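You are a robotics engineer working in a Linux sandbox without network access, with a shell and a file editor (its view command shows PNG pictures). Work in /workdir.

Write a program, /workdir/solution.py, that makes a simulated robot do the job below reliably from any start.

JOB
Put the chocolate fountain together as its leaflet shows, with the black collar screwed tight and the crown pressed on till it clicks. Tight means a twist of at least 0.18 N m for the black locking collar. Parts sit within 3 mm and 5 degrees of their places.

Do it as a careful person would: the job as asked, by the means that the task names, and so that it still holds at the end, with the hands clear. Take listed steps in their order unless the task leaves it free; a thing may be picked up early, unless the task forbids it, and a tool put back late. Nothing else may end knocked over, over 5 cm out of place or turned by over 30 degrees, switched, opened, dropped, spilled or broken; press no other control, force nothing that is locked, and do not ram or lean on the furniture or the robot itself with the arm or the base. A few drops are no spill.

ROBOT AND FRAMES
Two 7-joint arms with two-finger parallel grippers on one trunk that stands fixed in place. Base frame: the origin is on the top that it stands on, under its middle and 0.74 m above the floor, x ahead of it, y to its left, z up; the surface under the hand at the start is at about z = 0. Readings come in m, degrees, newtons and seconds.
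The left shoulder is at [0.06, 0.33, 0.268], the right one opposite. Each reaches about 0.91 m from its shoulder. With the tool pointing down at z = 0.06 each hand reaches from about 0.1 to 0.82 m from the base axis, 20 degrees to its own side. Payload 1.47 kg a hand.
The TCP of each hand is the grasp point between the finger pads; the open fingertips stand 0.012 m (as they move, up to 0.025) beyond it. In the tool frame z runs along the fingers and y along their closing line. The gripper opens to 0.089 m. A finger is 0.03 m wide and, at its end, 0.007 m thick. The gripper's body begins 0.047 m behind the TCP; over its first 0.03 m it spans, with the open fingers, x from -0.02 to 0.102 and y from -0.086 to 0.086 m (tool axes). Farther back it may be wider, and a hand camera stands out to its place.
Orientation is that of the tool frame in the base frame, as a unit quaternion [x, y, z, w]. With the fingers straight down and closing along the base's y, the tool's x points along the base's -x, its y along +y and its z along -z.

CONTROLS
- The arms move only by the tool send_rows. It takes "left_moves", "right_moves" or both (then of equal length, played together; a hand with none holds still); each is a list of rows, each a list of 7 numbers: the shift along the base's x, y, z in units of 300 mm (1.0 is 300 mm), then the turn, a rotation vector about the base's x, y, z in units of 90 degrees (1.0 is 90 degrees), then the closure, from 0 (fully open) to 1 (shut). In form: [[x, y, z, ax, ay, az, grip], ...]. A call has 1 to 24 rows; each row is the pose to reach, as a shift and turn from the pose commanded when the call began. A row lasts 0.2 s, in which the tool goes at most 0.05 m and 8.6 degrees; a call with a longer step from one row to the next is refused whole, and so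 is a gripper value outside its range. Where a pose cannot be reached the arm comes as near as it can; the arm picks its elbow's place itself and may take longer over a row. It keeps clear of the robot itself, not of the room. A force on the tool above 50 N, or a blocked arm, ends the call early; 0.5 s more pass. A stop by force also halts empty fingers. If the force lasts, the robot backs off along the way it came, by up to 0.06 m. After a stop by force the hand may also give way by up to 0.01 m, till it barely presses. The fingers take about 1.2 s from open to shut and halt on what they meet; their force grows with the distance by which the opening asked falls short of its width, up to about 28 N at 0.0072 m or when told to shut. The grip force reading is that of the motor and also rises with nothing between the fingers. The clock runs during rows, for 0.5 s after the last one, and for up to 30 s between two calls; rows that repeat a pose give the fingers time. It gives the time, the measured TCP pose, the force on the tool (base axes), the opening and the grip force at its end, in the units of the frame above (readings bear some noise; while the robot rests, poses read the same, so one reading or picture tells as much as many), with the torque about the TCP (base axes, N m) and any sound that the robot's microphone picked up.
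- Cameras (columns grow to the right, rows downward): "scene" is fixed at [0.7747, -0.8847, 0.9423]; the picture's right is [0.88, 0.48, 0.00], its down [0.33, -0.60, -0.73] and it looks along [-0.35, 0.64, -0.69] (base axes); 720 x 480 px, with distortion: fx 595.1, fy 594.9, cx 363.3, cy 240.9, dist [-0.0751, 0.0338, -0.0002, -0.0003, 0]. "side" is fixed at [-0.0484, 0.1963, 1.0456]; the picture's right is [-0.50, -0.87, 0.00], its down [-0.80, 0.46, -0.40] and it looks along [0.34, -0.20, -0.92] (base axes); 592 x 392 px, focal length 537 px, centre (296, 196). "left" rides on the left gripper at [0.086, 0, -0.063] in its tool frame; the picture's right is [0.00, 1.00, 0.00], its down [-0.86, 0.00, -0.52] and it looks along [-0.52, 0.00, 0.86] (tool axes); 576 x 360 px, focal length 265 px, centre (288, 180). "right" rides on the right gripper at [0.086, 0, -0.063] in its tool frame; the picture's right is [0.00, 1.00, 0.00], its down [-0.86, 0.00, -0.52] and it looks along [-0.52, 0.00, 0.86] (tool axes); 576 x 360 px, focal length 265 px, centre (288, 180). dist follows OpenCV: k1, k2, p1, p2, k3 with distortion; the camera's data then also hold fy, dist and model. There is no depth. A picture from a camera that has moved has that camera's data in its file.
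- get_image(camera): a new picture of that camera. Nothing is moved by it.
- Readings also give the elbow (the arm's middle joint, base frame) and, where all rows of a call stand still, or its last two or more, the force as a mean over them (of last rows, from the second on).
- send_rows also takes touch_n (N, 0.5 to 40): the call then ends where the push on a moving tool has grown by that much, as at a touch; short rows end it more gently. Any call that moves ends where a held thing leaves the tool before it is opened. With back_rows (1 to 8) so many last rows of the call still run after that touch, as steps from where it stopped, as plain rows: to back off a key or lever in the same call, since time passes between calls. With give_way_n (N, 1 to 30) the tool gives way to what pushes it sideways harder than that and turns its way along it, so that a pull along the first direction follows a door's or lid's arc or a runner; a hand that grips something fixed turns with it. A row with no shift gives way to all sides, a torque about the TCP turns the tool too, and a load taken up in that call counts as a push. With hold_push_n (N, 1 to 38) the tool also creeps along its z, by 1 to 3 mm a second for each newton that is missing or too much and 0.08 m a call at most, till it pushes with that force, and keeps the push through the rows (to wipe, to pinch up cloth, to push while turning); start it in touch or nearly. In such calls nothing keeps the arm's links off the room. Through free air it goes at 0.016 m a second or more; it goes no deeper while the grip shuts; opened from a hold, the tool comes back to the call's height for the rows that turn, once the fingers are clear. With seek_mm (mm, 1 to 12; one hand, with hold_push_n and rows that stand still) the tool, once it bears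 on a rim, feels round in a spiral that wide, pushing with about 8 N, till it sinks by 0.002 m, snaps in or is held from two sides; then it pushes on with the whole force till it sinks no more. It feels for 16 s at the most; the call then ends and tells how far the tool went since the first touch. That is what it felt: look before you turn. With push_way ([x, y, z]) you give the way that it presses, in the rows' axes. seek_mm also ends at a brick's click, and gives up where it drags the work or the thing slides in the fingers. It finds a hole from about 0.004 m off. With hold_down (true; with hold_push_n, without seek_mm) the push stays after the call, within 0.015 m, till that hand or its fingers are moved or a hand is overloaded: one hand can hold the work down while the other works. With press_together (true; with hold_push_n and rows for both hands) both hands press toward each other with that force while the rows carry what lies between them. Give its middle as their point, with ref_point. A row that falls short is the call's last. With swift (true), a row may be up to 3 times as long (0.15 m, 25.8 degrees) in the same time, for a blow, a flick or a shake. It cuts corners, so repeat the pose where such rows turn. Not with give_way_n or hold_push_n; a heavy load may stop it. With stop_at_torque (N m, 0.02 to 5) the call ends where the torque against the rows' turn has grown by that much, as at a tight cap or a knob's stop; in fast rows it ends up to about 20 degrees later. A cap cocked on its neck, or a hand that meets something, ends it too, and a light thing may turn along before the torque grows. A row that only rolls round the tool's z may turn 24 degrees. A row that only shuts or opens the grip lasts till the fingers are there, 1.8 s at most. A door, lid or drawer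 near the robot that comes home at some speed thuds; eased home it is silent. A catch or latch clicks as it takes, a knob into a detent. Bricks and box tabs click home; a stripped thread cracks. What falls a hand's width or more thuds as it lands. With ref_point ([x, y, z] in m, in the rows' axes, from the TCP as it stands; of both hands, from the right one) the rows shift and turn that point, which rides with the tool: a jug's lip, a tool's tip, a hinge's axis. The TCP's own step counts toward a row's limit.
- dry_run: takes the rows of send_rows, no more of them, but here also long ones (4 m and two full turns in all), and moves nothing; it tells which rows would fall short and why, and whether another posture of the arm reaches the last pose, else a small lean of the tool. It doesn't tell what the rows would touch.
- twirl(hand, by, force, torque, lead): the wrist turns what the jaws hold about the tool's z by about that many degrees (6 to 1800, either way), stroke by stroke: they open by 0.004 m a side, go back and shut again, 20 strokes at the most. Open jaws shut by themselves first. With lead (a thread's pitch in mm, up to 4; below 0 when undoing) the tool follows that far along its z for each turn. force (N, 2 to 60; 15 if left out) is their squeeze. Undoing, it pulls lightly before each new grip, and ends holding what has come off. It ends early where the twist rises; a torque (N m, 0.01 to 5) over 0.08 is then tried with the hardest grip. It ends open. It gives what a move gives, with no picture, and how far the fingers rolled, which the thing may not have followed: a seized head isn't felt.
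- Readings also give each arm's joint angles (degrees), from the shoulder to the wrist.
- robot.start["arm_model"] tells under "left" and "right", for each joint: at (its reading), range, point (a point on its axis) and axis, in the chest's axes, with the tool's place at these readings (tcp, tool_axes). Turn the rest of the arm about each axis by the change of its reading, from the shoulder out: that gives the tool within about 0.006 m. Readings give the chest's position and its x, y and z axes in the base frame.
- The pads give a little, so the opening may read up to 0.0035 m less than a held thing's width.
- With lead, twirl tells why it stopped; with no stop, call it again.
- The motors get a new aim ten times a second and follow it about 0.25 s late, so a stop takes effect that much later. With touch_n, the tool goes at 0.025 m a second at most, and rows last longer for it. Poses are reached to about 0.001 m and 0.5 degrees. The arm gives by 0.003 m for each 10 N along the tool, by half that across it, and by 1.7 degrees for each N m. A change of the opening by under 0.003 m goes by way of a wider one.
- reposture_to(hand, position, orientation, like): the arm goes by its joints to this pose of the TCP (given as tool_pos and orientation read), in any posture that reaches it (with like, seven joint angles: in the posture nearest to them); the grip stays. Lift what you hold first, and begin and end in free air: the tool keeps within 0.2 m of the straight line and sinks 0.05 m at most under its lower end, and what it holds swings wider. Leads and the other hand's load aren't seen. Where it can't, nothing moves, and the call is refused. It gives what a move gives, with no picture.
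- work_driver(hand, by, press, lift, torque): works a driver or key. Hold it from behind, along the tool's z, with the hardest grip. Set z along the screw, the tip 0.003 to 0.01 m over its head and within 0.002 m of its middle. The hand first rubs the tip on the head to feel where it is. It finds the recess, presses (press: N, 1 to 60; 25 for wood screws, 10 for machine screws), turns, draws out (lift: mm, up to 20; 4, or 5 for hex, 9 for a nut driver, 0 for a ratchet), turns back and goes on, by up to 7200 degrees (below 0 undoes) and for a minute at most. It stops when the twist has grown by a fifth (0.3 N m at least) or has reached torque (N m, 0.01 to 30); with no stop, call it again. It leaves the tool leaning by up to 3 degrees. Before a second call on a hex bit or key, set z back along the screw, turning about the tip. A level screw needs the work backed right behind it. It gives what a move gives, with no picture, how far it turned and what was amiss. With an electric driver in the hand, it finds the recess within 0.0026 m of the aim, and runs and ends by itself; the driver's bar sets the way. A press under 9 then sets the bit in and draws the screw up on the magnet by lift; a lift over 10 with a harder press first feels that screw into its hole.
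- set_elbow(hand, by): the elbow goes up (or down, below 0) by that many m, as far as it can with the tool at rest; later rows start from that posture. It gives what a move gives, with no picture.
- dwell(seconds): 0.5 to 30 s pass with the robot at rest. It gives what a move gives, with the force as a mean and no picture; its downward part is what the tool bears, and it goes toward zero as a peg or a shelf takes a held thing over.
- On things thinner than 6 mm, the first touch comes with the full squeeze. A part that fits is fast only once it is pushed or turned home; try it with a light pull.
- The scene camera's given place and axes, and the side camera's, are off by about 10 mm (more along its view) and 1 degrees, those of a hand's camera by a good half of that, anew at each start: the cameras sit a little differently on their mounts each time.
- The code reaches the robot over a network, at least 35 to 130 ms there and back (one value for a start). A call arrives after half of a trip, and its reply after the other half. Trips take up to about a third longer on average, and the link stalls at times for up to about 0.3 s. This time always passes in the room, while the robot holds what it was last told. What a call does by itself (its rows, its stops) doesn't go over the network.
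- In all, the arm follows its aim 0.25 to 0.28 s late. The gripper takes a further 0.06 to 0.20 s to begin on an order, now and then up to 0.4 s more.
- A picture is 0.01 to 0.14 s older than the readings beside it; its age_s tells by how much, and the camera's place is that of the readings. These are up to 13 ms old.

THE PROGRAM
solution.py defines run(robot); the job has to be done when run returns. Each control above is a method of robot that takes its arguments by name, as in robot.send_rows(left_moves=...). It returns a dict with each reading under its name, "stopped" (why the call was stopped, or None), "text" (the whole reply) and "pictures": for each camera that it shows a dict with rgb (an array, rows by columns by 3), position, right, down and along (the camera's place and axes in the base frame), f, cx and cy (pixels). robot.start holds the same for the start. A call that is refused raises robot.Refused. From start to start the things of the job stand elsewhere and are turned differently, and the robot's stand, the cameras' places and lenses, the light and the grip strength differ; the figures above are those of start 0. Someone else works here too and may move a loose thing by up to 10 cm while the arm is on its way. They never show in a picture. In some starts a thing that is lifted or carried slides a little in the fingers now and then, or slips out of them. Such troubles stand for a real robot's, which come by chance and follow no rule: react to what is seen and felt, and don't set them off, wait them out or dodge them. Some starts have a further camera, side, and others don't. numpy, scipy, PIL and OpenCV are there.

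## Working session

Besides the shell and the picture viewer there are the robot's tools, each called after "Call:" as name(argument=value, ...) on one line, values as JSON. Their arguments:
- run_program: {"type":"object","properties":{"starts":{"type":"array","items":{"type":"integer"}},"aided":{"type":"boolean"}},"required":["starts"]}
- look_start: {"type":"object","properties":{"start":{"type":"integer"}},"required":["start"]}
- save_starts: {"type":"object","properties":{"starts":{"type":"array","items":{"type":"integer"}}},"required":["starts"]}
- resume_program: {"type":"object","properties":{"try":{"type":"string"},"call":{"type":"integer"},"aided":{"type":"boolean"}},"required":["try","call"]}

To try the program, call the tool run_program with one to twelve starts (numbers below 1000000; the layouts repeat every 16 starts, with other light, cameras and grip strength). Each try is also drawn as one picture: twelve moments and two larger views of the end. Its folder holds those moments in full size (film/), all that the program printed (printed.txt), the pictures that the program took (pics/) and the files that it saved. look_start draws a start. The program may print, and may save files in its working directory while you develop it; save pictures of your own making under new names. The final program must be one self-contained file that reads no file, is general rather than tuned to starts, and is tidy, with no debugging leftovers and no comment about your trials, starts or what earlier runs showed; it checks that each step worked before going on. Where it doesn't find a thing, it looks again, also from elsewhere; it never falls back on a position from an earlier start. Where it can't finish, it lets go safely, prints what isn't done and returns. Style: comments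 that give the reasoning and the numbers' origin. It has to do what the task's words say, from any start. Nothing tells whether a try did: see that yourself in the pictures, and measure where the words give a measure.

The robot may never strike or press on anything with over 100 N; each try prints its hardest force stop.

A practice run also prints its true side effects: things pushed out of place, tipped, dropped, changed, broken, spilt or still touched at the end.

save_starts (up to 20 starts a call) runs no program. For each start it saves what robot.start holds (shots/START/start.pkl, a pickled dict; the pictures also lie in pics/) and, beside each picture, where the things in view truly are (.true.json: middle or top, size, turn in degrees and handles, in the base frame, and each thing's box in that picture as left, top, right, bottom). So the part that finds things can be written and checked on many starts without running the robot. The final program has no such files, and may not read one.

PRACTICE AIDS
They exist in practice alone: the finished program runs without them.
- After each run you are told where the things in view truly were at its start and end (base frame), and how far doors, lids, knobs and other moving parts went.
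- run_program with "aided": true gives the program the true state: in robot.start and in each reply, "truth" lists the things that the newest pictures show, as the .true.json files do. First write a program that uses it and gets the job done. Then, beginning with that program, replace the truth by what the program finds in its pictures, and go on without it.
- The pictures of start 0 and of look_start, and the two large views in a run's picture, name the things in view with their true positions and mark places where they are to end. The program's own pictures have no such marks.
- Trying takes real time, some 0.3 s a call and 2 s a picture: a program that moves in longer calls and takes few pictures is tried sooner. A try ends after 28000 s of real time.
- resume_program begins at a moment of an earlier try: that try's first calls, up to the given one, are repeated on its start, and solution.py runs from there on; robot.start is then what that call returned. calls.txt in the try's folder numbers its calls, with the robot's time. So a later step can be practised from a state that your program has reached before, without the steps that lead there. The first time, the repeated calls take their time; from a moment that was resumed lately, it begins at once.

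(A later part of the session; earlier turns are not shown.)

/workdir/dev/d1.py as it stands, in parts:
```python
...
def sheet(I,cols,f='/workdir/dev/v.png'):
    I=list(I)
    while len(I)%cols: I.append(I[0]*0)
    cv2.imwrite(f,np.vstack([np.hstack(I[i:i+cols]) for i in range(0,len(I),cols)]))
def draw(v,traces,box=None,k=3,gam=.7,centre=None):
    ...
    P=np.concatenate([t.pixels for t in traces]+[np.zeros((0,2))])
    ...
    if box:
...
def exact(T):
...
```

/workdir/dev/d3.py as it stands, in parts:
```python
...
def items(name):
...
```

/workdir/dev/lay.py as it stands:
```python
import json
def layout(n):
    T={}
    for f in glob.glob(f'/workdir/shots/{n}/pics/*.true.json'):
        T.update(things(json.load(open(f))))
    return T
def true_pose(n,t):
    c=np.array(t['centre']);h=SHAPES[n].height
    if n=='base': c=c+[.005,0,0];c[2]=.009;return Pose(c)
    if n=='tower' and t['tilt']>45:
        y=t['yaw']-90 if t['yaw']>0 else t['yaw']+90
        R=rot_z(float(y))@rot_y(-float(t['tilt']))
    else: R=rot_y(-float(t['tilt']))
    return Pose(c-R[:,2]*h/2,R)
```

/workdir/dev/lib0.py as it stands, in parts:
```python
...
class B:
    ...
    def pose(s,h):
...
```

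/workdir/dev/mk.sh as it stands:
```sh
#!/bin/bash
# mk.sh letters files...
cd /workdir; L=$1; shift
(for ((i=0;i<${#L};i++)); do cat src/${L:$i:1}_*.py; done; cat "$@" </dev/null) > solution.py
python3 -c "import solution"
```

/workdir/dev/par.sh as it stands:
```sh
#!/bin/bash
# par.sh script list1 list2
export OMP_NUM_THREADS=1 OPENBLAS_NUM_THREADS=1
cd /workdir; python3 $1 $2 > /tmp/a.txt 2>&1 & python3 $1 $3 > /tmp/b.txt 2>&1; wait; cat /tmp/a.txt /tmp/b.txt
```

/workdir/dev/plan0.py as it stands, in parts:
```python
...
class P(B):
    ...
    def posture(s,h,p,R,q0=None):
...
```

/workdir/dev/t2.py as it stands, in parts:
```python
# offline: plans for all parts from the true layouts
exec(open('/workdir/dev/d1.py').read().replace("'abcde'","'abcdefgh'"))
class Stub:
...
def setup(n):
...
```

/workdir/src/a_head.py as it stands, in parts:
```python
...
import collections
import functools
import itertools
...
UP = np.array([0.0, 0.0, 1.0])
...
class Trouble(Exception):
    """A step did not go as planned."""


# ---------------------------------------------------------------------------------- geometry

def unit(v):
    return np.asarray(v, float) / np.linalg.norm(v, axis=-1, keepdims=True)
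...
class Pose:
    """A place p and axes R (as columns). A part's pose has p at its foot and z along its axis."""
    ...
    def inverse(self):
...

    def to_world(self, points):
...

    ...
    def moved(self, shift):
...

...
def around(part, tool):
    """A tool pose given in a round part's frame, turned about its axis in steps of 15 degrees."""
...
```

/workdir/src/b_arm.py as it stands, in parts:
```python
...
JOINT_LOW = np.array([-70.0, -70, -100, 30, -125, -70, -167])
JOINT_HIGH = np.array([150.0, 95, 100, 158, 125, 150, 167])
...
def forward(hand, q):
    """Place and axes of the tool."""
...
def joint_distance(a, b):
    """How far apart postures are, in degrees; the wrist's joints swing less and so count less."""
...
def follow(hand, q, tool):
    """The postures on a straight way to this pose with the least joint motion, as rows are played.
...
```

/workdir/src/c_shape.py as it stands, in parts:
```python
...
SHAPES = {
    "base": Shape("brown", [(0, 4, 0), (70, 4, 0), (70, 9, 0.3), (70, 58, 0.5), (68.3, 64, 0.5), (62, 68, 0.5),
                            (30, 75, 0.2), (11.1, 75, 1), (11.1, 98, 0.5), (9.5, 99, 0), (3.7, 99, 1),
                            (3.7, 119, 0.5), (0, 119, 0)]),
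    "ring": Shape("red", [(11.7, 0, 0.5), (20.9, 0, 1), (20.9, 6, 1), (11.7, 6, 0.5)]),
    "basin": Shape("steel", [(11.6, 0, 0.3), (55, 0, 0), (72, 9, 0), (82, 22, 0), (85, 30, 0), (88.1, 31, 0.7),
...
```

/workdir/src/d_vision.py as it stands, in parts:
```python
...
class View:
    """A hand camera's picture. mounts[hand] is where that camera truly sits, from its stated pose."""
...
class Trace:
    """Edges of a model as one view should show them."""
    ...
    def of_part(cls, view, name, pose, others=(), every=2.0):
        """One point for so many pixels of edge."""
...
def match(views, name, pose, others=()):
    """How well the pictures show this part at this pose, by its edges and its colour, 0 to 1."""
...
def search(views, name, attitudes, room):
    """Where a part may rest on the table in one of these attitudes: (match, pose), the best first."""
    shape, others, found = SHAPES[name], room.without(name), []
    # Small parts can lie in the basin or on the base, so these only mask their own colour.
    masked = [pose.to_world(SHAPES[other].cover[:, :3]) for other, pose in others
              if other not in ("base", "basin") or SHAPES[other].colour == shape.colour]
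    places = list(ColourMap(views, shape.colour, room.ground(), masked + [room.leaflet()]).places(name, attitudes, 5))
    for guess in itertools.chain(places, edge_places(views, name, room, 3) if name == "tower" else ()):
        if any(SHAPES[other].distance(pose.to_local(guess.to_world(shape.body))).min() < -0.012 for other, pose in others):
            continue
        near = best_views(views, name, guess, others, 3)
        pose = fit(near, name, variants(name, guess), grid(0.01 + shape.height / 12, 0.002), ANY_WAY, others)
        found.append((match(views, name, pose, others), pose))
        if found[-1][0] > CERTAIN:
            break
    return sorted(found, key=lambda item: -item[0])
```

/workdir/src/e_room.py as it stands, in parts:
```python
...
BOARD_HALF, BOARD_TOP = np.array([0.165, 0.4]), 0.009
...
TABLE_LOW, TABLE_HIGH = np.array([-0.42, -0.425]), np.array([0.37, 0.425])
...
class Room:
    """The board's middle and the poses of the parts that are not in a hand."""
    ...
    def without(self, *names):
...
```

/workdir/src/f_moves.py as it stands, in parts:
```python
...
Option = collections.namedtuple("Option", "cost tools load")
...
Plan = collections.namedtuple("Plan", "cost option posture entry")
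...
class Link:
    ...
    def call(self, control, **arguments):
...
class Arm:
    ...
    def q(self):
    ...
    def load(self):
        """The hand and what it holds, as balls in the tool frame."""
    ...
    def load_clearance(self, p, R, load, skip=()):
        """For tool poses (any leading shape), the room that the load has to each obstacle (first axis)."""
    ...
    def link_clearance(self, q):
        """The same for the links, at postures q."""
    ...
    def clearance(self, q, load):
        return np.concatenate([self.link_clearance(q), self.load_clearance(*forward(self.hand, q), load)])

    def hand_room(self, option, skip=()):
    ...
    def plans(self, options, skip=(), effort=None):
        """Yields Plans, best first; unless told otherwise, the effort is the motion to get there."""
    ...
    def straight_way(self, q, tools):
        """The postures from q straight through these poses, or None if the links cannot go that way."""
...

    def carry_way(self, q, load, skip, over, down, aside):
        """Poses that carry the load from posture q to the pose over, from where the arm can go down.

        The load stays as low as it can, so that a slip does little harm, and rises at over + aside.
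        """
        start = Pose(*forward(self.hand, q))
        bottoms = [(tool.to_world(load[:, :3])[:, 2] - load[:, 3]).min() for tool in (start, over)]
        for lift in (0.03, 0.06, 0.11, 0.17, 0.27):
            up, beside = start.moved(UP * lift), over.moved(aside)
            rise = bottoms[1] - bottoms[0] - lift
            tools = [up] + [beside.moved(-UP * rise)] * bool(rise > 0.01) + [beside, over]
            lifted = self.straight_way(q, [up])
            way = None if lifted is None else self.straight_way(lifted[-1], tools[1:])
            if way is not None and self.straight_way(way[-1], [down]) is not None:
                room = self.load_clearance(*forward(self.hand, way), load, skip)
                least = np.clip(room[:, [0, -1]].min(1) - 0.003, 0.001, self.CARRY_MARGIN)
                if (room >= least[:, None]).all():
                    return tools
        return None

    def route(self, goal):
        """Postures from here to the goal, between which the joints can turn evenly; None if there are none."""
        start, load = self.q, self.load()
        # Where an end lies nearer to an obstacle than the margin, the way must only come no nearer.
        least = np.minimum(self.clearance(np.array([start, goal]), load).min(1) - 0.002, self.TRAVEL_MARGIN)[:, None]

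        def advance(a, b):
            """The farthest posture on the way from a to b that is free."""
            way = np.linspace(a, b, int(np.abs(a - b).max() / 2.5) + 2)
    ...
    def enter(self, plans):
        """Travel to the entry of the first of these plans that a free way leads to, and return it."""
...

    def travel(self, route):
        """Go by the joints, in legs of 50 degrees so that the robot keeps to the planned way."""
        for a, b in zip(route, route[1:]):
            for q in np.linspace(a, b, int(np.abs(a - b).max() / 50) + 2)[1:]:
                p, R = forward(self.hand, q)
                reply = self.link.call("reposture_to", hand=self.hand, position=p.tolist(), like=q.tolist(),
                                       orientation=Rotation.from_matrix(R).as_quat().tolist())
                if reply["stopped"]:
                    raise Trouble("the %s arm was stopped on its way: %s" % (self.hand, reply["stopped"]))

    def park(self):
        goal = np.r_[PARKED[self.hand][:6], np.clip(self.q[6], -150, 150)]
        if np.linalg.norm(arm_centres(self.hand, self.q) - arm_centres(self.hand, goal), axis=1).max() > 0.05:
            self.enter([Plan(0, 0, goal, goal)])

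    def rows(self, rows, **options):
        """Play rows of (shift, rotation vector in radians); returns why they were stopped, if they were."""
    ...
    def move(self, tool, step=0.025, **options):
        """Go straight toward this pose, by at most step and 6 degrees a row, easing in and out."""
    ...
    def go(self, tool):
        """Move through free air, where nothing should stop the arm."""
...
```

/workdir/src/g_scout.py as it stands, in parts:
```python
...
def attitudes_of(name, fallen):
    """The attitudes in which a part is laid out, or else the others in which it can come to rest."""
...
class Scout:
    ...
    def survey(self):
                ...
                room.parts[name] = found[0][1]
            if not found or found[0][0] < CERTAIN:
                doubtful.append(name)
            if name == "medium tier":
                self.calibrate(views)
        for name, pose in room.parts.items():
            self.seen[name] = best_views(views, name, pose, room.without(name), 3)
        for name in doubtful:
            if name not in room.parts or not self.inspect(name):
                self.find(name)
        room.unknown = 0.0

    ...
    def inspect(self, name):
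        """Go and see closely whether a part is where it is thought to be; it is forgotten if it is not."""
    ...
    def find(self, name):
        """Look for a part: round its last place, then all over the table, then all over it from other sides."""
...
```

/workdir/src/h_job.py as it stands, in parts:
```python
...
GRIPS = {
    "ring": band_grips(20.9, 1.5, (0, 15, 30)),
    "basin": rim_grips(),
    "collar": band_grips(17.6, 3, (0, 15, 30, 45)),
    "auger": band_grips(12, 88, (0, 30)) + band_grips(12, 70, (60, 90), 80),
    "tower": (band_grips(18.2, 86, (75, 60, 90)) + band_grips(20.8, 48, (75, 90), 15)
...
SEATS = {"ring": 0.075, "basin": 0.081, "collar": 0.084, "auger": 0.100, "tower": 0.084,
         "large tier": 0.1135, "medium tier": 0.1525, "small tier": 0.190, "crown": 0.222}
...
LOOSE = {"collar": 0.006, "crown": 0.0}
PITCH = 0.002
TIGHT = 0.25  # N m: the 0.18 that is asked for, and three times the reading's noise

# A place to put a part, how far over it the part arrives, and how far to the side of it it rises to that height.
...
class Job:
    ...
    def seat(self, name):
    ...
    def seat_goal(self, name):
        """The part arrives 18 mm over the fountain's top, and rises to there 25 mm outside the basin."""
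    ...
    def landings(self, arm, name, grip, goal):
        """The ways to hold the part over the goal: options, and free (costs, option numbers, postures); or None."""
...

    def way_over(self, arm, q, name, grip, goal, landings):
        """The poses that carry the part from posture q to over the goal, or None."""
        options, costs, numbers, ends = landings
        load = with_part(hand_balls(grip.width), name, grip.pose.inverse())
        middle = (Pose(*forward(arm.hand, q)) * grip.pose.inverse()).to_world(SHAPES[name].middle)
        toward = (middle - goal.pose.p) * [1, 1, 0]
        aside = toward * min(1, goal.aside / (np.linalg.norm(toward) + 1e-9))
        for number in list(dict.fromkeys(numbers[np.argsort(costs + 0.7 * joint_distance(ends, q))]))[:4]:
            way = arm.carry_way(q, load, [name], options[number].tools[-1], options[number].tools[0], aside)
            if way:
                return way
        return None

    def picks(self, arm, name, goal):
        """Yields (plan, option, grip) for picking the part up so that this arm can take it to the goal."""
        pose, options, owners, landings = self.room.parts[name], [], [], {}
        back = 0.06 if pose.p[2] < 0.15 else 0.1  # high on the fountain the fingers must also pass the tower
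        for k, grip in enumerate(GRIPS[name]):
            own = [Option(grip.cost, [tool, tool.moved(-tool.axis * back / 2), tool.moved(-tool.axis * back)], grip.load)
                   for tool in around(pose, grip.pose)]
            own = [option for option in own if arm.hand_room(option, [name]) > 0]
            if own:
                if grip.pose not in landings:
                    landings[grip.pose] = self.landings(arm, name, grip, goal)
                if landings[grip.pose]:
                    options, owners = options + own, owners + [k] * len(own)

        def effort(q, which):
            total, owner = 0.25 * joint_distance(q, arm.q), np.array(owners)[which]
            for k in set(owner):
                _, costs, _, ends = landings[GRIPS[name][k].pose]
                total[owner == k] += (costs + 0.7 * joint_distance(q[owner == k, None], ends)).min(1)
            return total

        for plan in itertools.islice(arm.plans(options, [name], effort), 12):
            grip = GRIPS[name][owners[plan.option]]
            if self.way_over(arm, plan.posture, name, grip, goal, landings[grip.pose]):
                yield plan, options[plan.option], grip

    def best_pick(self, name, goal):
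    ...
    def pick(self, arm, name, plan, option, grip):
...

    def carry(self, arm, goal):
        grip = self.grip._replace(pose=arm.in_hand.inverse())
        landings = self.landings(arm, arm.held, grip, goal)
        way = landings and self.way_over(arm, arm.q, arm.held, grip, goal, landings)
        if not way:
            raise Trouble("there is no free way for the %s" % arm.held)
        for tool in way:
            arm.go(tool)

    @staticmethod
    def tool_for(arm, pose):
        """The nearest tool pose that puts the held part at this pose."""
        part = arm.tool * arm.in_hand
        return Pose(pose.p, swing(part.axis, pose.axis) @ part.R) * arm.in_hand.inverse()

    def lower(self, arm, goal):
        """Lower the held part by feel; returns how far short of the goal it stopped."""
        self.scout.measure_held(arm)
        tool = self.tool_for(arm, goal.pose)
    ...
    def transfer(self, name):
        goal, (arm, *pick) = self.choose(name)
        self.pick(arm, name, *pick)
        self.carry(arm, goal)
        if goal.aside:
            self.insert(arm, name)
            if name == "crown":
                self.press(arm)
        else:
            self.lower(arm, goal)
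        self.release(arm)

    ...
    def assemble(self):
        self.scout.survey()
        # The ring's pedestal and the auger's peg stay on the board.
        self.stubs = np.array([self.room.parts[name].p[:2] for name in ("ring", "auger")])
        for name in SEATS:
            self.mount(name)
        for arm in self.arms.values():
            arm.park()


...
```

```bash
cd /workdir && cat > dev/t4.py <<'E'
S=open('/workdir/dev/t2.py').read().split("if __name__")[0];exec(S)
n=int(sys.argv[1]);name=sys.argv[2];hand=sys.argv[3];gi=int(sys.argv[4])
job,T=setup(n)
for k in SEATS:
    if k==name: break
    job.room.parts[k]=job.seat(k);job.mounted.append(k)
goal=job.seat_goal(name);pose=job.room.parts[name];arm=job.arms[hand];grip=GRIPS[name][gi]
own=[Option(grip.cost,[t,t.moved(-t.axis*.03),t.moved(-t.axis*.06)],grip.load) for t in around(pose,grip.pose)]
L=job.landings(arm,name,grip,goal)
p=next(arm.plans(own,[name],lambda q,w:(L[1]+.7*joint_distance(q[:,None],L[3])).min(1)));print(np.round(p.posture))
i=np.argsort(L[1]+.7*joint_distance(L[3],p.posture))[:3];print(np.round(L[3][i]),L[2][i])
JL,JH=JOINT_LOW.copy(),JOINT_HIGH.copy()
def sw(q,tools):
    way=np.array([q])
    for k,t in enumerate(tools):
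        leg=follow(hand,way[-1],t)
        if leg is None:
            JOINT_LOW[:]=-400;JOINT_HIGH[:]=400;leg=follow(hand,way[-1],t);JOINT_LOW[:]=JL;JOINT_HIGH[:]=JH
            print('  follow fails leg',k,'of',len(tools),t.p*1000,None if leg is None else (np.round(leg.min(0)),np.round(leg.max(0))));return
        c=arm.link_clearance(leg[1:]).min(1)
        if c.min()<0: print('  link hits',c.argmin(),len(c),'leg',k,'of',len(tools),c.min());return
        way=np.vstack([way,leg[1:]])
    if len(tools)>1: print('  ok')
    return way
arm.straight_way=sw
print(job.way_over(arm,p.posture,name,grip,goal,L))
E
export OMP_NUM_THREADS=1; python3 dev/t4.py 0 tower left 6 | head -16;python3 dev/t4.py 2 "medium tier" left 4 | head -16; python3 dev/t4.py 2 "medium tier" right 4 | head -16;
```

```text
[ 71.  19.  23. 130. -42.  42. -52.]
[[  35.   23.  -22.  122.   73.   93. -148.]
 [  77.   51.  -14.   74.  -35.  115.  140.]
 [  56.   24.   22.  122.  -73.   94.  148.]] [ 4 17 14]
  link hits 7 18 leg 0 of 3 -0.03770089687902224
  link hits 7 18 leg 0 of 3 -0.011095780196699295
  link hits 17 18 leg 0 of 1 -0.004555385708808896
  link hits 17 18 leg 0 of 1 -0.01116819322109222
  link hits 17 18 leg 0 of 1 -0.013668742179870602
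  follow fails leg 0 of 3 [254.48 -59.    98.32] (array([  55.,   15.,   25.,   63.,  -44.,   45., -194.]), array([ 69.,  64.,  30., 130., -18., 132., -56.]))
  follow fails leg 0 of 3 [254.48 -59.   128.32] (array([  56.,   11.,   27.,   64.,  -44.,   48., -195.]), array([ 69.,  61.,  28., 130., -16., 134., -60.]))
  link hits 17 18 leg 0 of 1 -0.004555385708808896
  link hits 17 18 leg 0 of 1 -0.01116819322109222
  link hits 17 18 leg 0 of 1 -0.013668742179870602
  follow fails leg 0 of 3 [247.13 -53.36  98.32] (array([  63.,   15.,   25.,   96.,  -66.,   45., -201.]), array([ 69.,  44.,  30., 130., -29., 109., -56.]))
  follow fails leg 0 of 3 [247.13 -53.36 128.32] (array([  64.,   11.,   27.,   95.,  -65.,   48., -203.]), array([ 69.,  40.,  32., 130., -26., 110., -60.]))
[  63.   26.    4.  119.   63.   45. -136.]
[[  53.   -5.  -26.  135.   54.   66. -124.]
 [  54.   22.  -28.  101.   40.  102. -148.]
 [  30.   27.    4.   91.   25.  105. -148.]] [4 1 0]
  link hits 10 18 leg 0 of 3 -0.05683772233983162
  link hits 10 18 leg 0 of 3 -0.04486725404957844
  link hits 10 18 leg 0 of 3 -0.025477234193510424
  ok
  ok
  link hits 10 18 leg 0 of 3 -0.03759497028347709
  link hits 10 18 leg 0 of 3 -0.010190616983121022
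  ok
  ok
  ok
  link hits 10 18 leg 0 of 3 -0.031128940619005757
  link hits 10 18 leg 0 of 3 -0.004823661471268531
[ -10.   29.   77.  148.  -31.   82. -152.]
[[  -5.   25.   42.  103.   22.   90. -132.]
 [  10.   30.   31.   91.   17.  101. -140.]
 [  -4.   53.   66.   81.  -10.  110. -128.]] [23  0  1]
  link hits 10 18 leg 0 of 3 -0.030046629867133308
  link hits 10 18 leg 0 of 3 -0.014386328700954056
  follow fails leg 0 of 1 [ 151.07 -189.78  163.87] (array([ -38.,   25.,   77.,  144.,  -31.,   82., -155.]), array([ -10.,   33.,  112.,  148.,  -24.,  102., -152.]))
  follow fails leg 0 of 1 [ 151.07 -189.78  223.87] (array([ -42.,   25.,   77.,  139.,  -31.,   82., -155.]), array([ -10.,   37.,  121.,  148.,  -20.,  113., -151.]))
  follow fails leg 0 of 1 [ 151.07 -189.78  323.87] (array([ -44.,   25.,   77.,  125.,  -31.,   82., -155.]), array([ -10.,   39.,  130.,  148.,  -15.,  129., -150.]))
  link hits 10 18 leg 0 of 3 -0.03832916706723066
  link hits 10 18 leg 0 of 3 -0.019567545020871616
  follow fails leg 0 of 1 [ 151.07 -189.78  163.87] (array([ -38.,   25.,   77.,  144.,  -31.,   82., -155.]), array([ -10.,   33.,  112.,  148.,  -24.,  102., -152.]))
  follow fails leg 0 of 1 [ 151.07 -189.78  223.87] (array([ -42.,   25.,   77.,  139.,  -31.,   82., -155.]), array([ -10.,   37.,  121.,  148.,  -20.,  113., -151.]))
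  follow fails leg 0 of 1 [ 151.07 -189.78  323.87] (array([ -44.,   25.,   77.,  125.,  -31.,   82., -155.]), array([ -10.,   39.,  130.,  148.,  -15.,  129., -150.]))
  link hits 10 18 leg 0 of 3 -0.05058591480811863
  link hits 10 18 leg 0 of 3 -0.02822820200291979
```

```bash
cd /workdir && f=$(grep -l "found no way" runs/0*/printed.txt); echo $f; cut -c1-250 $f | tail -32; cat $(dirname $f)/calls.txt | tail -8
```

```text
runs/003_start0/printed.txt runs/004_start0/printed.txt runs/005_start0/printed.txt runs/014_start0/printed.txt
   truth small tier [0.3, -0.313, 0.023] yaw -90.0 tilt 0 [0.009, 0.037]
  REP right dt 1.6 [  55.  -28.  -49.  151.   40.   18. -153.] -> [  79.  -39.  -61.  151.   83.  -23. -154.] got [  75.  -35.  -58.  151.   82.  -19. -151.] None
small tier at t=402.4 right [ 302.5  -313.55   50.38] z [-0.01 -0.   -1.  ] F [ 0.   0.3 -0.9] T [-0.03  0.    0.02] gap 0.0568 gf 0.0 q [ 110.  -47.  -86.  153.  116.  -55. -149.] stop None {"right joints allow a turn about the tool's z of": [360.0,
closed t=404.1 right [ 302.51 -313.46   50.45] z [-0.01 -0.   -1.  ] F [-0.9  0.3  2.4] T [ 0.    0.01 -0.03] gap 0.0408 gf 27.6 q [ 110.  -47.  -86.  153.  116.  -55. -149.] stop None {"right joints allow a turn about the tool's z of": [360.0, -30.0
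   truth small tier [0.301, -0.314, 0.023] yaw -90.0 tilt 0 [0.009, 0.037]
lifted t=405.6 right [ 302.73 -312.47   80.42] z [-0.01 -0.   -1.  ] F [ 0.5 -0.1 -0.4] T [ 0.01 -0.01  0.03] gap 0.0408 gf 27.3 q [ 106.  -49.  -80.  151.  121.  -59. -152.] stop None {"right joints allow a turn about the tool's z of": [360.0, -30.0
   truth small tier [0.302, -0.313, 0.053] yaw -90.0 tilt 0 [0.039, 0.067]
   fit prior small tier [ 301.91 -311.62   52.9 ] axis [-0. -0.  1.] tilt 0.1
   fit inhand small tier [ 301.25 -314.01   52.56] axis [0.04 0.   1.  ] tilt 2.4
Traceback (most recent call last):
  File "solution.py", line 922, in run
    g=carry(x,a,z,.235);down(x,a,g,n,over=.012);release(x,a,z,2*r+.016,.07)
  File "solution.py", line 889, in carry
    ch=x.goto(a,[[g,g.moved(UP*(clear-z+.025))] for g in around(seat,G)],skip=list(x.stack))
  File "solution.py", line 839, in goto
    return a.enter(a.plans([(0,c) for c in cands],a.load_balls(gap),skip)).tools
           ~~~~~~~^^^^^^^^^^^^^^^^^^^^^^^^^^^^^^^^^^^^^^^^^^^^^^^^^^^^^^^^
  File "solution.py", line 700, in enter
    self.travel(route)
    ~~~~~~~~~~~^^^^^^^
  File "solution.py", line 755, in travel
    reply = self.link.call("reposture_to", hand=self.hand, position=p.tolist(), like=q.tolist(),
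  File "solution.py", line 857, in _logged
    r=_call(self,control,**k)
  File "solution.py", line 801, in call
    raise Trouble("%s was refused: %s" % (control, refusal)) from None
<run_path>.Trouble: reposture_to was refused: it found no way there; nothing moved
241 399.4 s get_image
242 402.4 s send_rows
243 402.5 s get_image
244 404.1 s send_rows
245 404.1 s get_image
246 405.6 s send_rows
247 405.6 s get_image
248 408.6 s reposture_tocat: runs/003_start0: Is a directory
cat: runs/004_start0: Is a directory
cat: runs/005_start0: Is a directory
```

```bash
cd /workdir && python3 - <<'E'
s=open('src/f_moves.py').read()
old=s[s.index('    def carry_way('):s.index('    def route(')]
new='''    def free_part(self, q, tools):
        """Of a way out from posture q through these poses: as many of them as are free, and the last posture."""
        for count, tool in enumerate(tools):
            way = self.straight_way(q, [tool])
            room = None if way is None else self.clearance(way, self.load())
            if way is None or (room.min(1) < np.minimum(room[:, 0] - 0.003, self.CARRY_MARGIN)).any():
                return tools[:count], q
            q = way[-1]
        return tools, q

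'''
s=s.replace(old,new)
s=s.replace('''        return np.concatenate([self.link_clearance(q), self.load_clearance(*forward(self.hand, q), load)])
''','''        """Both together; and a held part must stay over the table, in case it slips."""
        p, R = forward(self.hand, q)
        rows = [self.link_clearance(q), self.load_clearance(p, R, load)]
        if self.held:
            middle = (p + R @ self.in_hand.to_world(SHAPES[self.held].middle))[:, :2] - self.room.board
            rows.append([np.minimum(middle - TABLE_LOW, TABLE_HIGH - middle).min(1) - 0.02])
        return np.concatenate(rows)
''')
old=s[s.index('    def travel('):s.index('    def park(')]
new='''    def travel(self, route):
        """Go by the joints, in legs of 50 degrees so that the robot keeps to the planned way."""
        for a, b in zip(route, route[1:]):
            for q in np.linspace(a, b, int(np.abs(a - b).max() / 50) + 2)[1:]:
                p, R = forward(self.hand, q)
                try:
                    stopped = self.link.call("reposture_to", hand=self.hand, position=p.tolist(), like=q.tolist(),
                                             orientation=Rotation.from_matrix(R).as_quat().tolist())["stopped"]
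                except Refusal:  # the robot may dislike a folded posture, and yet go straight to its pose
                    if not self.free_part(self.q, [Pose(p, R)])[0]:
                        raise
                    stopped = self.move(Pose(p, R))
                if stopped:
                    raise Trouble("the %s arm was stopped on its way: %s" % (self.hand, stopped))

'''
s=s.replace(old,new)
s=s.replace('''raise Trouble("%s was refused: %s" % (control, refusal)) from None''','''raise Refusal("%s was refused: %s" % (control, refusal)) from None''')
open('src/f_moves.py','w').write(s)
s=open('src/a_head.py').read()
s=s.replace('''    """A step did not go as planned."""
''','''    """A step did not go as planned."""


class Refusal(Trouble):
    """The robot would not make a move."""
''')
open('src/a_head.py','w').write(s)
s=open('src/h_job.py').read()
old=s[s.index('    def way_over('):s.index('    def picks(')]
s=s.replace(old,'')
s=s.replace('''            grip = GRIPS[name][owners[plan.option]]
            if self.way_over(arm, plan.posture, name, grip, goal, landings[grip.pose]):
                yield plan, options[plan.option], grip
''','''            option = options[plan.option]
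            if arm.straight_way(plan.posture, [option.tools[0].moved(UP * LIFT)]) is not None:
                yield plan, option, GRIPS[name][owners[plan.option]]
''')
old=s[s.index('    def carry('):s.index('    @staticmethod\n    def tool_for')]
new='''    def lift(self, arm):
        """Raise the held part straight up till it is clear of its surroundings, or as far as the arm can."""
        tools = [arm.tool.moved(UP * height) for height in (LIFT, 0.07, 0.11, 0.16)]
        tools = [tool for tool in tools if arm.straight_way(arm.q, [tool]) is not None] or tools[:1]
        arm.go(max(tools, key=lambda tool: min(arm.load_clearance(tool.p, tool.R, arm.load()).min(), 0.012)))

    def carry(self, arm, goal):
        """Take the held part to over the goal. It stays low till it is beside it, so that a slip does little harm."""
        landings = self.landings(arm, arm.held, self.grip._replace(pose=arm.in_hand.inverse()), goal)
        toward = ((arm.tool * arm.in_hand).to_world(SHAPES[arm.held].middle) - goal.pose.p) * [1, 1, 0]
        aside = toward * min(1, goal.aside / (np.linalg.norm(toward) + 1e-9))
        fall = UP * (goal.pose.p[2] + goal.rise - BOARD_TOP - 0.045)
        ways = []
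        if landings:
            options, costs, numbers, ends = landings
            costs = costs + 0.7 * joint_distance(ends, arm.q)
            for k in np.argsort(costs)[:8]:
                over = options[numbers[k]].tools[-1]
                rising = arm.straight_way(ends[k], [over])
                if rising is not None:
                    out = [over.moved(aside - fall * share) for share in (0, 0.5, 1) if np.linalg.norm(aside) > 0.09]
                    out, entry = arm.free_part(rising[-1], out)
                    plan = Plan(costs[k] + 0.3 * joint_distance(entry, arm.q) - 15 * len(out), len(ways), ends[k], entry)
                    ways.append((plan, out[:1] * (len(out) > 1) + [over] * bool(out)))
        for tool in ways[arm.enter(sorted((plan for plan, _ in ways), key=lambda plan: plan.cost)).option][1]:
            arm.go(tool)

'''
s=s.replace(old,new)
s=s.replace('''        self.pick(arm, name, *pick)
''','''        self.pick(arm, name, *pick)
        self.lift(arm)
''')
s=s.replace("PITCH = 0.002\n","PITCH = 0.002\nLIFT = 0.035  # frees a part of its pedestal or peg, and of low neighbours\n")
open('src/h_job.py','w').write(s)
E
dev/mk.sh abcdefgh dev/hooks.py; dev/par.sh dev/t2.py "0 1 4 5 6 7 8 9" "2 3 10 11 12 13 14 15"
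```

```text
0 rin r123 l0 w42 2s | bas l46 l32 w7 1s | col r112 l0 w35 3s | aug l41 l0 w24 3s | tow l170 l75 w42 3s | lar r98 l55 w51 2s | med r107 l35 w45 2s | sma l139 l0 w40 3s | cro r126 l20 w54 2s
1 rin r126 l0 w42 2s | bas l53 l32 w7 1s | col r200 l45 w35 2s | aug l46 l0 w24 2s | tow l140 l90 w47 STAGE 9s | lar r107 l55 w51 2s | med r112 l35 w45 2s | sma l165 l50 w40 2s | cro r117 l0 w54 2s
4 rin r123 l0 w42 2s | bas l46 l32 w7 1s | col l113 l15 w35 3s | aug l41 l0 w24 3s | tower FAIL | lar r98 l55 w51 2s | med r107 l35 w45 3s | sma l155 l20 w40 3s | cro r101 l20 w54 2s
5 rin r123 l0 w42 2s | bas l46 l32 w7 1s | col r104 l0 w35 3s | aug l41 l0 w24 3s | tower FAIL | lar r98 l55 w51 2s | med r107 l35 w45 2s | sma l149 l20 w40 3s | cro r118 l20 w54 2s
6 rin r122 l0 w42 2s | bas l46 l32 w7 1s | col r99 l0 w35 3s | aug l40 l0 w24 2s | tow l147 l75 w42 3s | lar r101 l55 w51 2s | med r107 l35 w45 2s | sma l154 l35 w40 2s | cro r128 l20 w54 2s
7 rin r123 l0 w42 3s | bas l46 l32 w7 1s | col r110 l0 w35 3s | aug l41 l0 w24 2s | tow l231 l75 w42 3s | lar r98 l55 w51 2s | med r107 l35 w45 2s | sma l166 l50 w40 2s | cro r119 l20 w54 3s
8 rin r122 l0 w42 3s | bas l46 l32 w7 1s | col r169 l45 w35 3s | aug l40 l0 w24 2s | tow l164 l75 w42 3s | lar r101 l55 w51 2s | med r107 l35 w45 2s | sma l154 l20 w40 3s | cro r133 l40 w54 2s
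9 rin r123 l0 w42 3s | bas l46 l32 w7 1s | col r105 l0 w35 3s | aug l41 l0 w24 2s | tow l171 l75 w42 3s | lar r98 l55 w51 2s | med r107 l35 w45 2s | sma l121 l0 w40 3s | cro r113 l20 w54 2s
2 rin r129 l0 w42 2s | bas l50 l32 w7 1s | col r164 l30 w35 2s | aug l39 l0 w24 2s | tow r116 l60 w36 4s | lar r106 l55 w51 2s | med l140 l50 w45 2s | sma l163 l35 w40 2s | cro r132 l40 w54 2s
3 rin r123 l0 w42 2s | bas l46 l32 w7 1s | col r105 l0 w35 2s | aug l41 l0 w24 2s | tow l133 l60 w36 5s | lar r98 l55 w51 2s | med r107 l35 w45 2s | sma l159 l50 w40 3s | cro r169 l40 w54 2s
10 rin r123 l0 w42 3s | bas l46 l32 w7 1s | col r115 l0 w35 3s | aug l41 l0 w24 2s | tow l111 l60 w36 5s | lar r98 l55 w51 3s | med r107 l35 w45 3s | sma l161 l35 w40 3s | cro r123 l20 w54 2s
11 rin r122 l0 w42 3s | bas l49 l32 w7 1s | col r112 l0 w35 3s | aug l35 l0 w24 2s | tow r132 l75 w36 4s | lar r100 l55 w51 2s | med r110 l35 w45 2s | sma l124 l0 w40 3s | cro r129 l40 w54 2s
12 rin r123 l0 w42 2s | bas l46 l32 w7 1s | col l127 l15 w35 3s | aug l41 l0 w24 2s | tow l187 l75 w42 3s | lar r98 l55 w51 2s | med r107 l35 w45 2s | sma l166 l50 w40 2s | cro r94 l0 w54 2s
13 rin r123 l0 w42 2s | bas l46 l32 w7 1s | col r115 l0 w35 3s | aug l41 l0 w24 2s | tow l203 l75 w42 3s | lar r98 l55 w51 2s | med r107 l35 w45 2s | sma l144 l20 w40 2s | cro r127 l20 w54 2s
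14 rin r126 l0 w42 2s | bas l53 l32 w7 1s | col r104 l0 w35 3s | aug l46 l0 w24 2s | tow l228 l75 w42 3s | lar r107 l55 w51 2s | med r112 l35 w45 3s | sma l170 l35 w40 3s | cro r224 l40 w54 1s
15 rin r122 l0 w42 3s | bas l49 l32 w7 1s | col l110 l15 w35 3s | aug l35 l0 w24 3s | tow r114 l75 w36 5s | lar r100 l55 w51 1s | med r110 l35 w45 2s | sma l153 l20 w40 3s | cro r85 l0 w54 2s
```

Call:
run_program(starts=[0], aided=true)

```text
start 0: the program ran to its end; ended at 150 s after 84 calls; force stops 0; side effects: none; picture: runs/016_start0/film.png
truly, at the start (base frame, m): red sealing ring middle [0.27, 0.127, 0.019], turned -90.0 degrees; steel chocolate basin middle [0.43, 0.202, 0.026], turned -90.0 degrees; cream auger middle [0.275, -0.108, 0.073], turned -90.0 degrees; stepped steel tower middle [0.075, -0.118, 0.021], turned 91.0 degrees; large steel tier middle [0.45, -0.173, 0.025], turned -90.0 degrees; medium steel tier middle [0.445, -0.326, 0.024], turned -90.0 degrees; small steel tier middle [0.3, -0.313, 0.023], turned -90.0 degrees; black locking collar middle [0.195, 0.092, 0.012], turned 161.0 degrees; brown crown cup middle [0.231, 0.368, 0.021], turned -109.0 degrees; chocolate fountain base middle [0.38, 0.002, 0.069], turned -90.0 degrees; chocolate fountain leaflet middle [0.644, 0.002, 0.133], turned -90.0 degrees; teal fountain board middle [0.375, 0.002, 0.011], turned -90.0 degrees
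truly, at the end (base frame, m): red sealing ring middle [0.27, 0.127, 0.019], turned -90.0 degrees; steel chocolate basin middle [0.43, 0.202, 0.026], turned -90.0 degrees; cream auger middle [0.275, -0.108, 0.073], turned -90.0 degrees; stepped steel tower middle [0.075, -0.118, 0.021], turned 91.0 degrees; large steel tier middle [0.45, -0.173, 0.025], turned -90.0 degrees; medium steel tier middle [0.445, -0.326, 0.024], turned -90.0 degrees; small steel tier middle [0.3, -0.313, 0.023], turned -90.0 degrees; black locking collar middle [0.195, 0.092, 0.012], turned 161.0 degrees; brown crown cup middle [0.231, 0.368, 0.021], turned -109.0 degrees; chocolate fountain base middle [0.38, 0.002, 0.069], turned -90.0 degrees; teal fountain board middle [0.375, 0.002, 0.011], turned -90.0 degrees; chocolate fountain leaflet middle [0.644, 0.002, 0.133], turned -90.0 degrees
Not done, as the auger is nowhere to be seen: ring, basin, collar, auger, tower, large tier, medium tier, small tier, crown.
```

```bash
cd /workdir && cut -c1-230 $(ls -d runs/*_start0 | tail -1)/log.txt
```

```text
    0  survey
   61    find auger
  150      TROUBLE in find the auger is nowhere to be seen
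  150    TROUBLE in survey the auger is nowhere to be seen
  150  END calls 84 pics 24 cpu 45
```

```bash
cd /workdir && cat > dev/r0.py <<'E'
# load the shots of a whole run
exec(open('/workdir/dev/d1.py').read().replace("'abcde'","'abcdefgh'"))
def shots(run):
    D=pickle.load(open(glob.glob(f'/workdir/runs/{run}/shots.pkl')[0],'rb'));return D
def view(d,mounts=None):
    st=Pose(*d['stated']);m=mounts or {h:Pose(*p) for h,p in d['mounts'].items()}
    v=View(dict(rgb=cv2.imdecode(d['png'],1),position=st.p,right=st.R[:,0],down=st.R[:,1],along=st.R[:,2],f=d['f'],cx=d['c'][0]+.5,cy=d['c'][1]+.5),d['hand'],d['gap'],np.float64(d['balls']),m)
    v.truth=d['truth'];v.parts={n:Pose(*p) for n,p in d['parts'].items()};v.board=d['board'];v.held=d['held'];v.in_hand=Pose(*d['in_hand']) if d['held'] else None;v.number=0
    return v
def room_of(v):
    r=Room(v.board);r.parts=dict(v.parts);return r
E
cat > dev/r1.py <<'E'
exec(open('/workdir/dev/r0.py').read())
D=shots('016_start0');m={h:Pose(*p) for h,p in D[12]['mounts'].items()};V=[view(d,m) for d in D[:12]];room=room_of(view(D[12]))
print({h:(p.p*1000,Rotation.from_matrix(p.R).as_rotvec()*1000) for h,p in m.items()},room.board,{k:p.p*1000 for k,p in room.parts.items()})
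p=exact(D[-1]['truth'])['auger'];o=room.without('auger')
print(match(V,'auger',p,o),[(s,q.p) for s,q in search(V,'auger',[Pose()],room)],attitudes_of('auger',False)[0].axis,attitudes_of('tower',False)[0].axis)
E
python3 dev/r1.py
```

```text
{'right': (array([-0.59, -9.84,  2.3 ]), array([ 4.05, -8.4 ,  4.96])), 'left': (array([-5.97,  2.38, -6.77]), array([-2.27, -4.94,  5.78]))} [0.38 0.  ] {'base': array([384.99,   2.26,   9.  ]), 'basin': array([429.77, 201.91,   9.  ]), 'large tier': array([ 450.15, -172.7 ,    9.  ]), 'medium tier': array([ 445.35, -325.33,    9.  ]), 'small tier': array([ 299.88, -313.27,    7.91]), 'tower': array([ 150.1 , -113.61,   25.81]), 'ring': array([269.98, 126.51,  15.15]), 'crown': array([230.59, 368.05,   7.18]), 'collar': array([196.66,  91.77,   4.15])}
0.5102906269421097 [(np.float64(0.19143501036295973), array([0.49, 0.17, 0.01])), (np.float64(0.18459784077690608), array([0.51, 0.18, 0.  ])), (np.float64(0.17190853131088166), array([0.47, 0.15, 0.02])), (np.float64(0.14492961303526086), array([0.41, 0.14, 0.02])), (np.float64(0.13938489153806066), array([0.38, 0.16, 0.01]))] [0. 0. 1.] [ 1.    0.   -0.07]
```

```bash
cd /workdir && python3 - <<'E'
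s=open('src/d_vision.py').read()
s=s.replace('''    # Small parts can lie in the basin or on the base, so these only mask their own colour.
    masked = [pose.to_world(SHAPES[other].cover[:, :3]) for other, pose in others
              if other not in ("base", "basin") or SHAPES[other].colour == shape.colour]
''','''    # The known parts are masked, but a small one could have fallen into the basin or onto the base.
    masked = [pose.to_world(SHAPES[other].cover[:, :3]) for other, pose in others
              if other not in ("base", "basin") or shape.colour in ("steel", "cream")]
''')
open('src/d_vision.py','w').write(s)
s=open('src/g_scout.py').read()
s=s.replace('''            if name not in room.parts or not self.inspect(name):
                self.find(name)
''','''            with contextlib.suppress(Trouble):  # it is looked for again at its turn, when the table is emptier
                if name not in room.parts or not self.inspect(name):
                    self.find(name)
''')
open('src/g_scout.py','w').write(s)
s=open('src/a_head.py').read()
s=s.replace("import functools","import contextlib\nimport functools")
open('src/a_head.py','w').write(s)
s=open('src/h_job.py').read()
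s=s.replace('''np.array([self.room.parts[name].p[:2] for name in ("ring", "auger")])''','''np.array([self.room.parts[name].p[:2] for name in ("base", "ring", "auger") if name in self.room.parts])''')
open('src/h_job.py','w').write(s)
E
dev/mk.sh abcdefgh dev/hooks.py; python3 dev/r1.py | tail -1
```

```text
0.5102906269421097 [(np.float64(0.5100751420839783), array([ 0.27, -0.11,  0.01])), (np.float64(0.31804448360763476), array([ 0.73, -0.19,  0.01])), (np.float64(0.2831356421718675), array([ 0.71, -0.19,  0.01])), (np.float64(0.23102956087539428), array([ 0.67, -0.22, -0.01])), (np.float64(0.2250560236163312), array([ 0.66, -0.22,  0.01]))] [0. 0. 1.] [ 1.    0.   -0.07]
```

Call:
run_program(starts=[0], aided=true)

```text
start 0: the program ran to its end; ended at 682 s after 380 calls; force stops 0; side effects: none; picture: runs/017_start0/film.png
truly, at the start (base frame, m): red sealing ring middle [0.27, 0.127, 0.019], turned -90.0 degrees; steel chocolate basin middle [0.43, 0.202, 0.026], turned -90.0 degrees; cream auger middle [0.275, -0.108, 0.073], turned -90.0 degrees; stepped steel tower middle [0.075, -0.118, 0.021], turned 91.0 degrees; large steel tier middle [0.45, -0.173, 0.025], turned -90.0 degrees; medium steel tier middle [0.445, -0.326, 0.024], turned -90.0 degrees; small steel tier middle [0.3, -0.313, 0.023], turned -90.0 degrees; black locking collar middle [0.195, 0.092, 0.012], turned 161.0 degrees; brown crown cup middle [0.231, 0.368, 0.021], turned -109.0 degrees; chocolate fountain base middle [0.38, 0.002, 0.069], turned -90.0 degrees; chocolate fountain leaflet middle [0.644, 0.002, 0.133], turned -90.0 degrees; teal fountain board middle [0.375, 0.002, 0.011], turned -90.0 degrees
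truly, at the end (base frame, m): red sealing ring middle [0.384, 0.002, 0.087], turned -107.0 degrees; steel chocolate basin middle [0.384, 0.002, 0.107], turned -109.0 degrees; cream auger middle [0.275, -0.108, 0.073], turned -90.0 degrees; stepped steel tower middle [0.075, -0.118, 0.021], turned 91.0 degrees; large steel tier middle [0.45, -0.173, 0.025], turned -90.0 degrees; medium steel tier middle [0.445, -0.326, 0.024], turned -90.0 degrees; small steel tier middle [0.3, -0.313, 0.023], turned -90.0 degrees; black locking collar middle [0.195, 0.092, 0.012], turned 161.0 degrees; brown crown cup middle [0.231, 0.368, 0.021], turned -109.0 degrees; chocolate fountain base middle [0.38, 0.002, 0.069], turned -90.0 degrees; teal fountain board middle [0.375, 0.002, 0.011], turned -90.0 degrees; chocolate fountain leaflet middle [0.644, 0.002, 0.133], turned -90.0 degrees
While fitting the basin: the basin is not where it was.
While fitting the basin: the basin is nowhere to be seen.
While fitting the basin: the basin is nowhere to be seen.
While fitting the basin: the basin is nowhere to be seen.
While fitting the basin: the basin is nowhere to be seen.
While fitting the basin: the basin is nowhere to be seen.
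Not done, as the basin could not be fitted: basin, collar, auger, tower, large tier, medium tier, small tier, crown.
```

```bash
cd /workdir && cut -c1-230 $(ls -d runs/*_start0 | tail -1)/log.txt
```

```text
    0  survey
   63    inspect auger
   87      confirm auger #12 True m 0.50 views 4 at [ 274.8 -108.    73. ] tilt 0.0 ERR [-0.2  0.   0. ] dt 0
   87  cpu 23 mounts [(array([-0.6, -9.8,  2.3]), array([ 4. , -8.2,  5. ])), (array([-5.9,  2.4, -6.8]), array([-2.3, -5.3,  6.1]))]
   87     base at [385.    2.2  68.5] tilt 0.0 ERR [ 0.   0.2 -0.5] dt 0
   87     basin at [429.8 201.8  25.3] tilt 0.0 ERR [-0.2 -0.2 -0.7] dt 0
   87     large tier at [ 450.2 -172.9   24.5] tilt 0.0 ERR [ 0.2  0.1 -0.5] dt 0
   87     medium tier at [ 445.4 -325.3   24. ] tilt 0.0 ERR [0.4 0.7 0. ] dt 0
   87     small tier at [ 299.8 -313.2   22. ] tilt 1.4 ERR [-0.2 -0.2 -1. ] dt 1
   87     tower at [  75.4 -118.    20.7] tilt 94.1 ERR [ 0.4  0.  -0.3] dt 0
   87     auger at [ 274.8 -108.    73. ] tilt 0.0 ERR [-0.2  0.   0. ] dt 0
   87     ring at [270.1 126.6  18.3] tilt 1.0 ERR [ 0.1 -0.4 -0.7] dt 1
   87     crown at [230.9 367.9  19.3] tilt 0.6 ERR [-0.1 -0.1 -1.7] dt 1
   87     collar at [194.5  91.8  11.5] tilt 16.3 ERR [-0.5 -0.2 -0.5] dt -1
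   87  mount ring
   90    chose right cost 122 lean 0 width 41.8 open 57.8 q [ 52.  23.  14. 122. -10.  36. 148.] goal [385.    2.2  84. ] cpu 4
   99    confirm ring #13 True m 0.75 views 4 at [270.  126.8  18.3] tilt 0.9 ERR [ 0.  -0.2 -0.7] dt 1
  103    . 55 send_rows right {'touch_n': 5} p [270.4 126.9  39.7] F [ 0.3 -0.4 -0.3] T [-2.  2. -2.] gap 58.0   
  104    gripped gap 40.2 F [-0.1 -0.4  0.4]
  112    carried gap 40.2 q [ 21.   3.  25. 124.  -2.  53. 138.] F [-0.2  1.5 -0.1]
  112    held ring #14 m 0.36 slide [-2.2  0.2 -0.6] [-1.3 -2.6  0. ] at [383.4   5.2 148. ] tilt 2.8 ERR [ 0.4  1.2 -1. ] dt 1
  116    . 63 send_rows right {'touch_n': 4} p [384.1   1.5 111.3] F [ 1.   1.6 -1.4] T [ 0. -1.  0.] gap 40.2 {'stopped in row 13 (right hand)': "the force on the tool changed by as much as was asked; the commanded pose now lies 
  116    lowered short 2.8
  119    confirm base #15 True m 0.55 views 4 at [384.8   2.4  68.5] tilt 0.0 ERR [-0.2  0.4 -0.5] dt 0
  119    confirm ring #15 True m 0.62 views 1 at [385.3   0.6  87.5] tilt 0.1 ERR [ 0.3 -0.4  0.5] dt 0
  119  mount basin
  123    chose left cost 45 lean 32 width 7.0 open 23.0 q [ 15.  16. -22. 133.  45.  55. -56.] goal [384.8   2.4  90. ] cpu 1
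  132    confirm basin #16 True m 0.57 views 4 at [429.3 202.   25.3] tilt 0.0 ERR [-0.7 -0.  -0.7] dt 0
  136    . 75 send_rows left {'touch_n': 5} p [452.9 286.   44.5] F [ 0.3  0.2 -0.4] T [ 2. -1. -4.] gap 23.3   
  138    gripped gap 5.2 F [ 1.2 -0.7 -0.8]
  145    carried gap 5.2 q [ 34.   3. -14. 125.  36.  64. -30.] F [ 0.1  1.  -2. ]
  145    held basin #17 m 0.51 slide [-1.6  0.5  0.8] [-1.1  0.1  0.1] at [383.7   3.1 161.9] tilt 1.4 ERR [-0.3  0.1 -1.1] dt 0
  150    . 83 send_rows left {'touch_n': 4} p [431.7  77.  123.1] F [0.3 0.1 0.2] T [ 4. -4. -4.] gap 5.2 {'stopped in row 12 (left hand)': "the force on the tool changed by as much as was asked; the commanded pose now lies on the
  150    lowered short -3.8
  153    confirm base #18 True m 0.42 views 4 at [384.8   2.2  68.5] tilt 0.0 ERR [-0.2  0.2 -0.5] dt 0
  153    confirm basin #18 True m 0.54 views 1 at [382.   -1.8 103.5] tilt 0.8 ERR [-3.  -3.8 -3.5] dt 1
  159    chose left cost 17 lean 32 width 7.0 open 23.0 q [ 28.  40.   6.  78.  13.  90. -60.] goal [384.8   2.2  90. ] cpu 2
  165    confirm basin #19 True m 0.68 views 2 at [384.9   2.7 104.8] tilt 0.4 ERR [-0.1  0.7 -2.2] dt 0
  169    . 94 send_rows left {'touch_n': 5} p [473.    2.7 123.4] F [ 0.3 -1.   0.6] T [ 0. -2.  0.] gap 22.8   
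  171    gripped gap 5.5 F [-0.2  0.1  0.9]
  173    carried gap 5.5 q [ 26.  36.   8.  74.  12.  96. -59.] F [-0.3  0.  -1.6]
  173    held basin #20 m 0.52 slide [ 0.3  0.4 -0.2] [-0.  -0.2 -0.1] at [384.    1.7 161.4] tilt 0.2 ERR [-1.   1.7 -1.6] dt -1
  178    . 100 send_rows left {'touch_n': 4} p [472.    2.4 122.9] F [ 0.3  1.4 -0.9] T [  1. -11.  -1.] gap 5.5 {'stopped in row 12 (left hand)': "the force on the tool changed by as much as was asked; the commanded pose now lies
  178    lowered short -1.7
  181    confirm base #21 False m 0.20 views 4 at [384.8   2.2  68.5] tilt 0.0 ERR [-0.2  0.2 -0.5] dt 0
  181    confirm basin #21 True m 0.62 views 1 at [382.2   4.  106.4] tilt 2.6 ERR [-2.8  3.  -0.6] dt 3
  184    chose left cost 22 lean 32 width 7.0 open 23.0 q [  36.   48.   30.   68.  -26.  100. -100.] goal [384.8   2.2  90. ] cpu 1
  190    confirm basin #22 False m 0.00 views 1 at [382.2   4.  106.4] tilt 2.6 ERR [-2.8  3.  -0.6] dt 3
  190    TROUBLE in pick the basin is not where it was
  190    recover
  190    find basin
  299      TROUBLE in find the basin is nowhere to be seen
  299    recover
  299    find basin
  396      TROUBLE in find the basin is nowhere to be seen
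  396    recover
  396    find basin
  488      TROUBLE in find the basin is nowhere to be seen
  488    recover
  488    find basin
  586      TROUBLE in find the basin is nowhere to be seen
  586    recover
  586    find basin
  681      TROUBLE in find the basin is nowhere to be seen
  681    recover
  681    TROUBLE in mount the basin could not be fitted
  681  END calls 380 pics 93 cpu 153
```

```bash
cd /workdir && cat > dev/r2.py <<'E'
# r2.py run cols k shot[:name[:box]]...   draws shots with the model at the believed pose
exec(open('/workdir/dev/r0.py').read())
D=shots(sys.argv[1]);I=[];k=float(sys.argv[3])
for a in sys.argv[4:]:
    a=a.split(':');v=view(D[int(a[0])]);P=dict(v.parts)
    if v.held: P[v.held]=v.tool*v.in_hand
    tr=[Trace.of_part(v,n,P[n],[it for it in P.items() if it[0]!=n],every=5) for n in (a[1].split(',') if len(a)>1 and a[1] else []) if n in P]
    im=draw(v,tr,box=(576,360),k=int(k),gam=.8) if k>1 else draw(v,tr,k=1,gam=.8)
    im=np.ascontiguousarray(im[::-1,::-1]);cv2.putText(im,a[0],(4,14),0,.5,(0,255,255),1);I.append(im)
sheet(I,int(sys.argv[2]))
E
python3 dev/r2.py 017_start0 3 1 13:ring 14:ring 15:ring,base 16:basin 17:basin 18:basin,base 19:basin 21:basin 22:basin
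```

```text
(no output)
```

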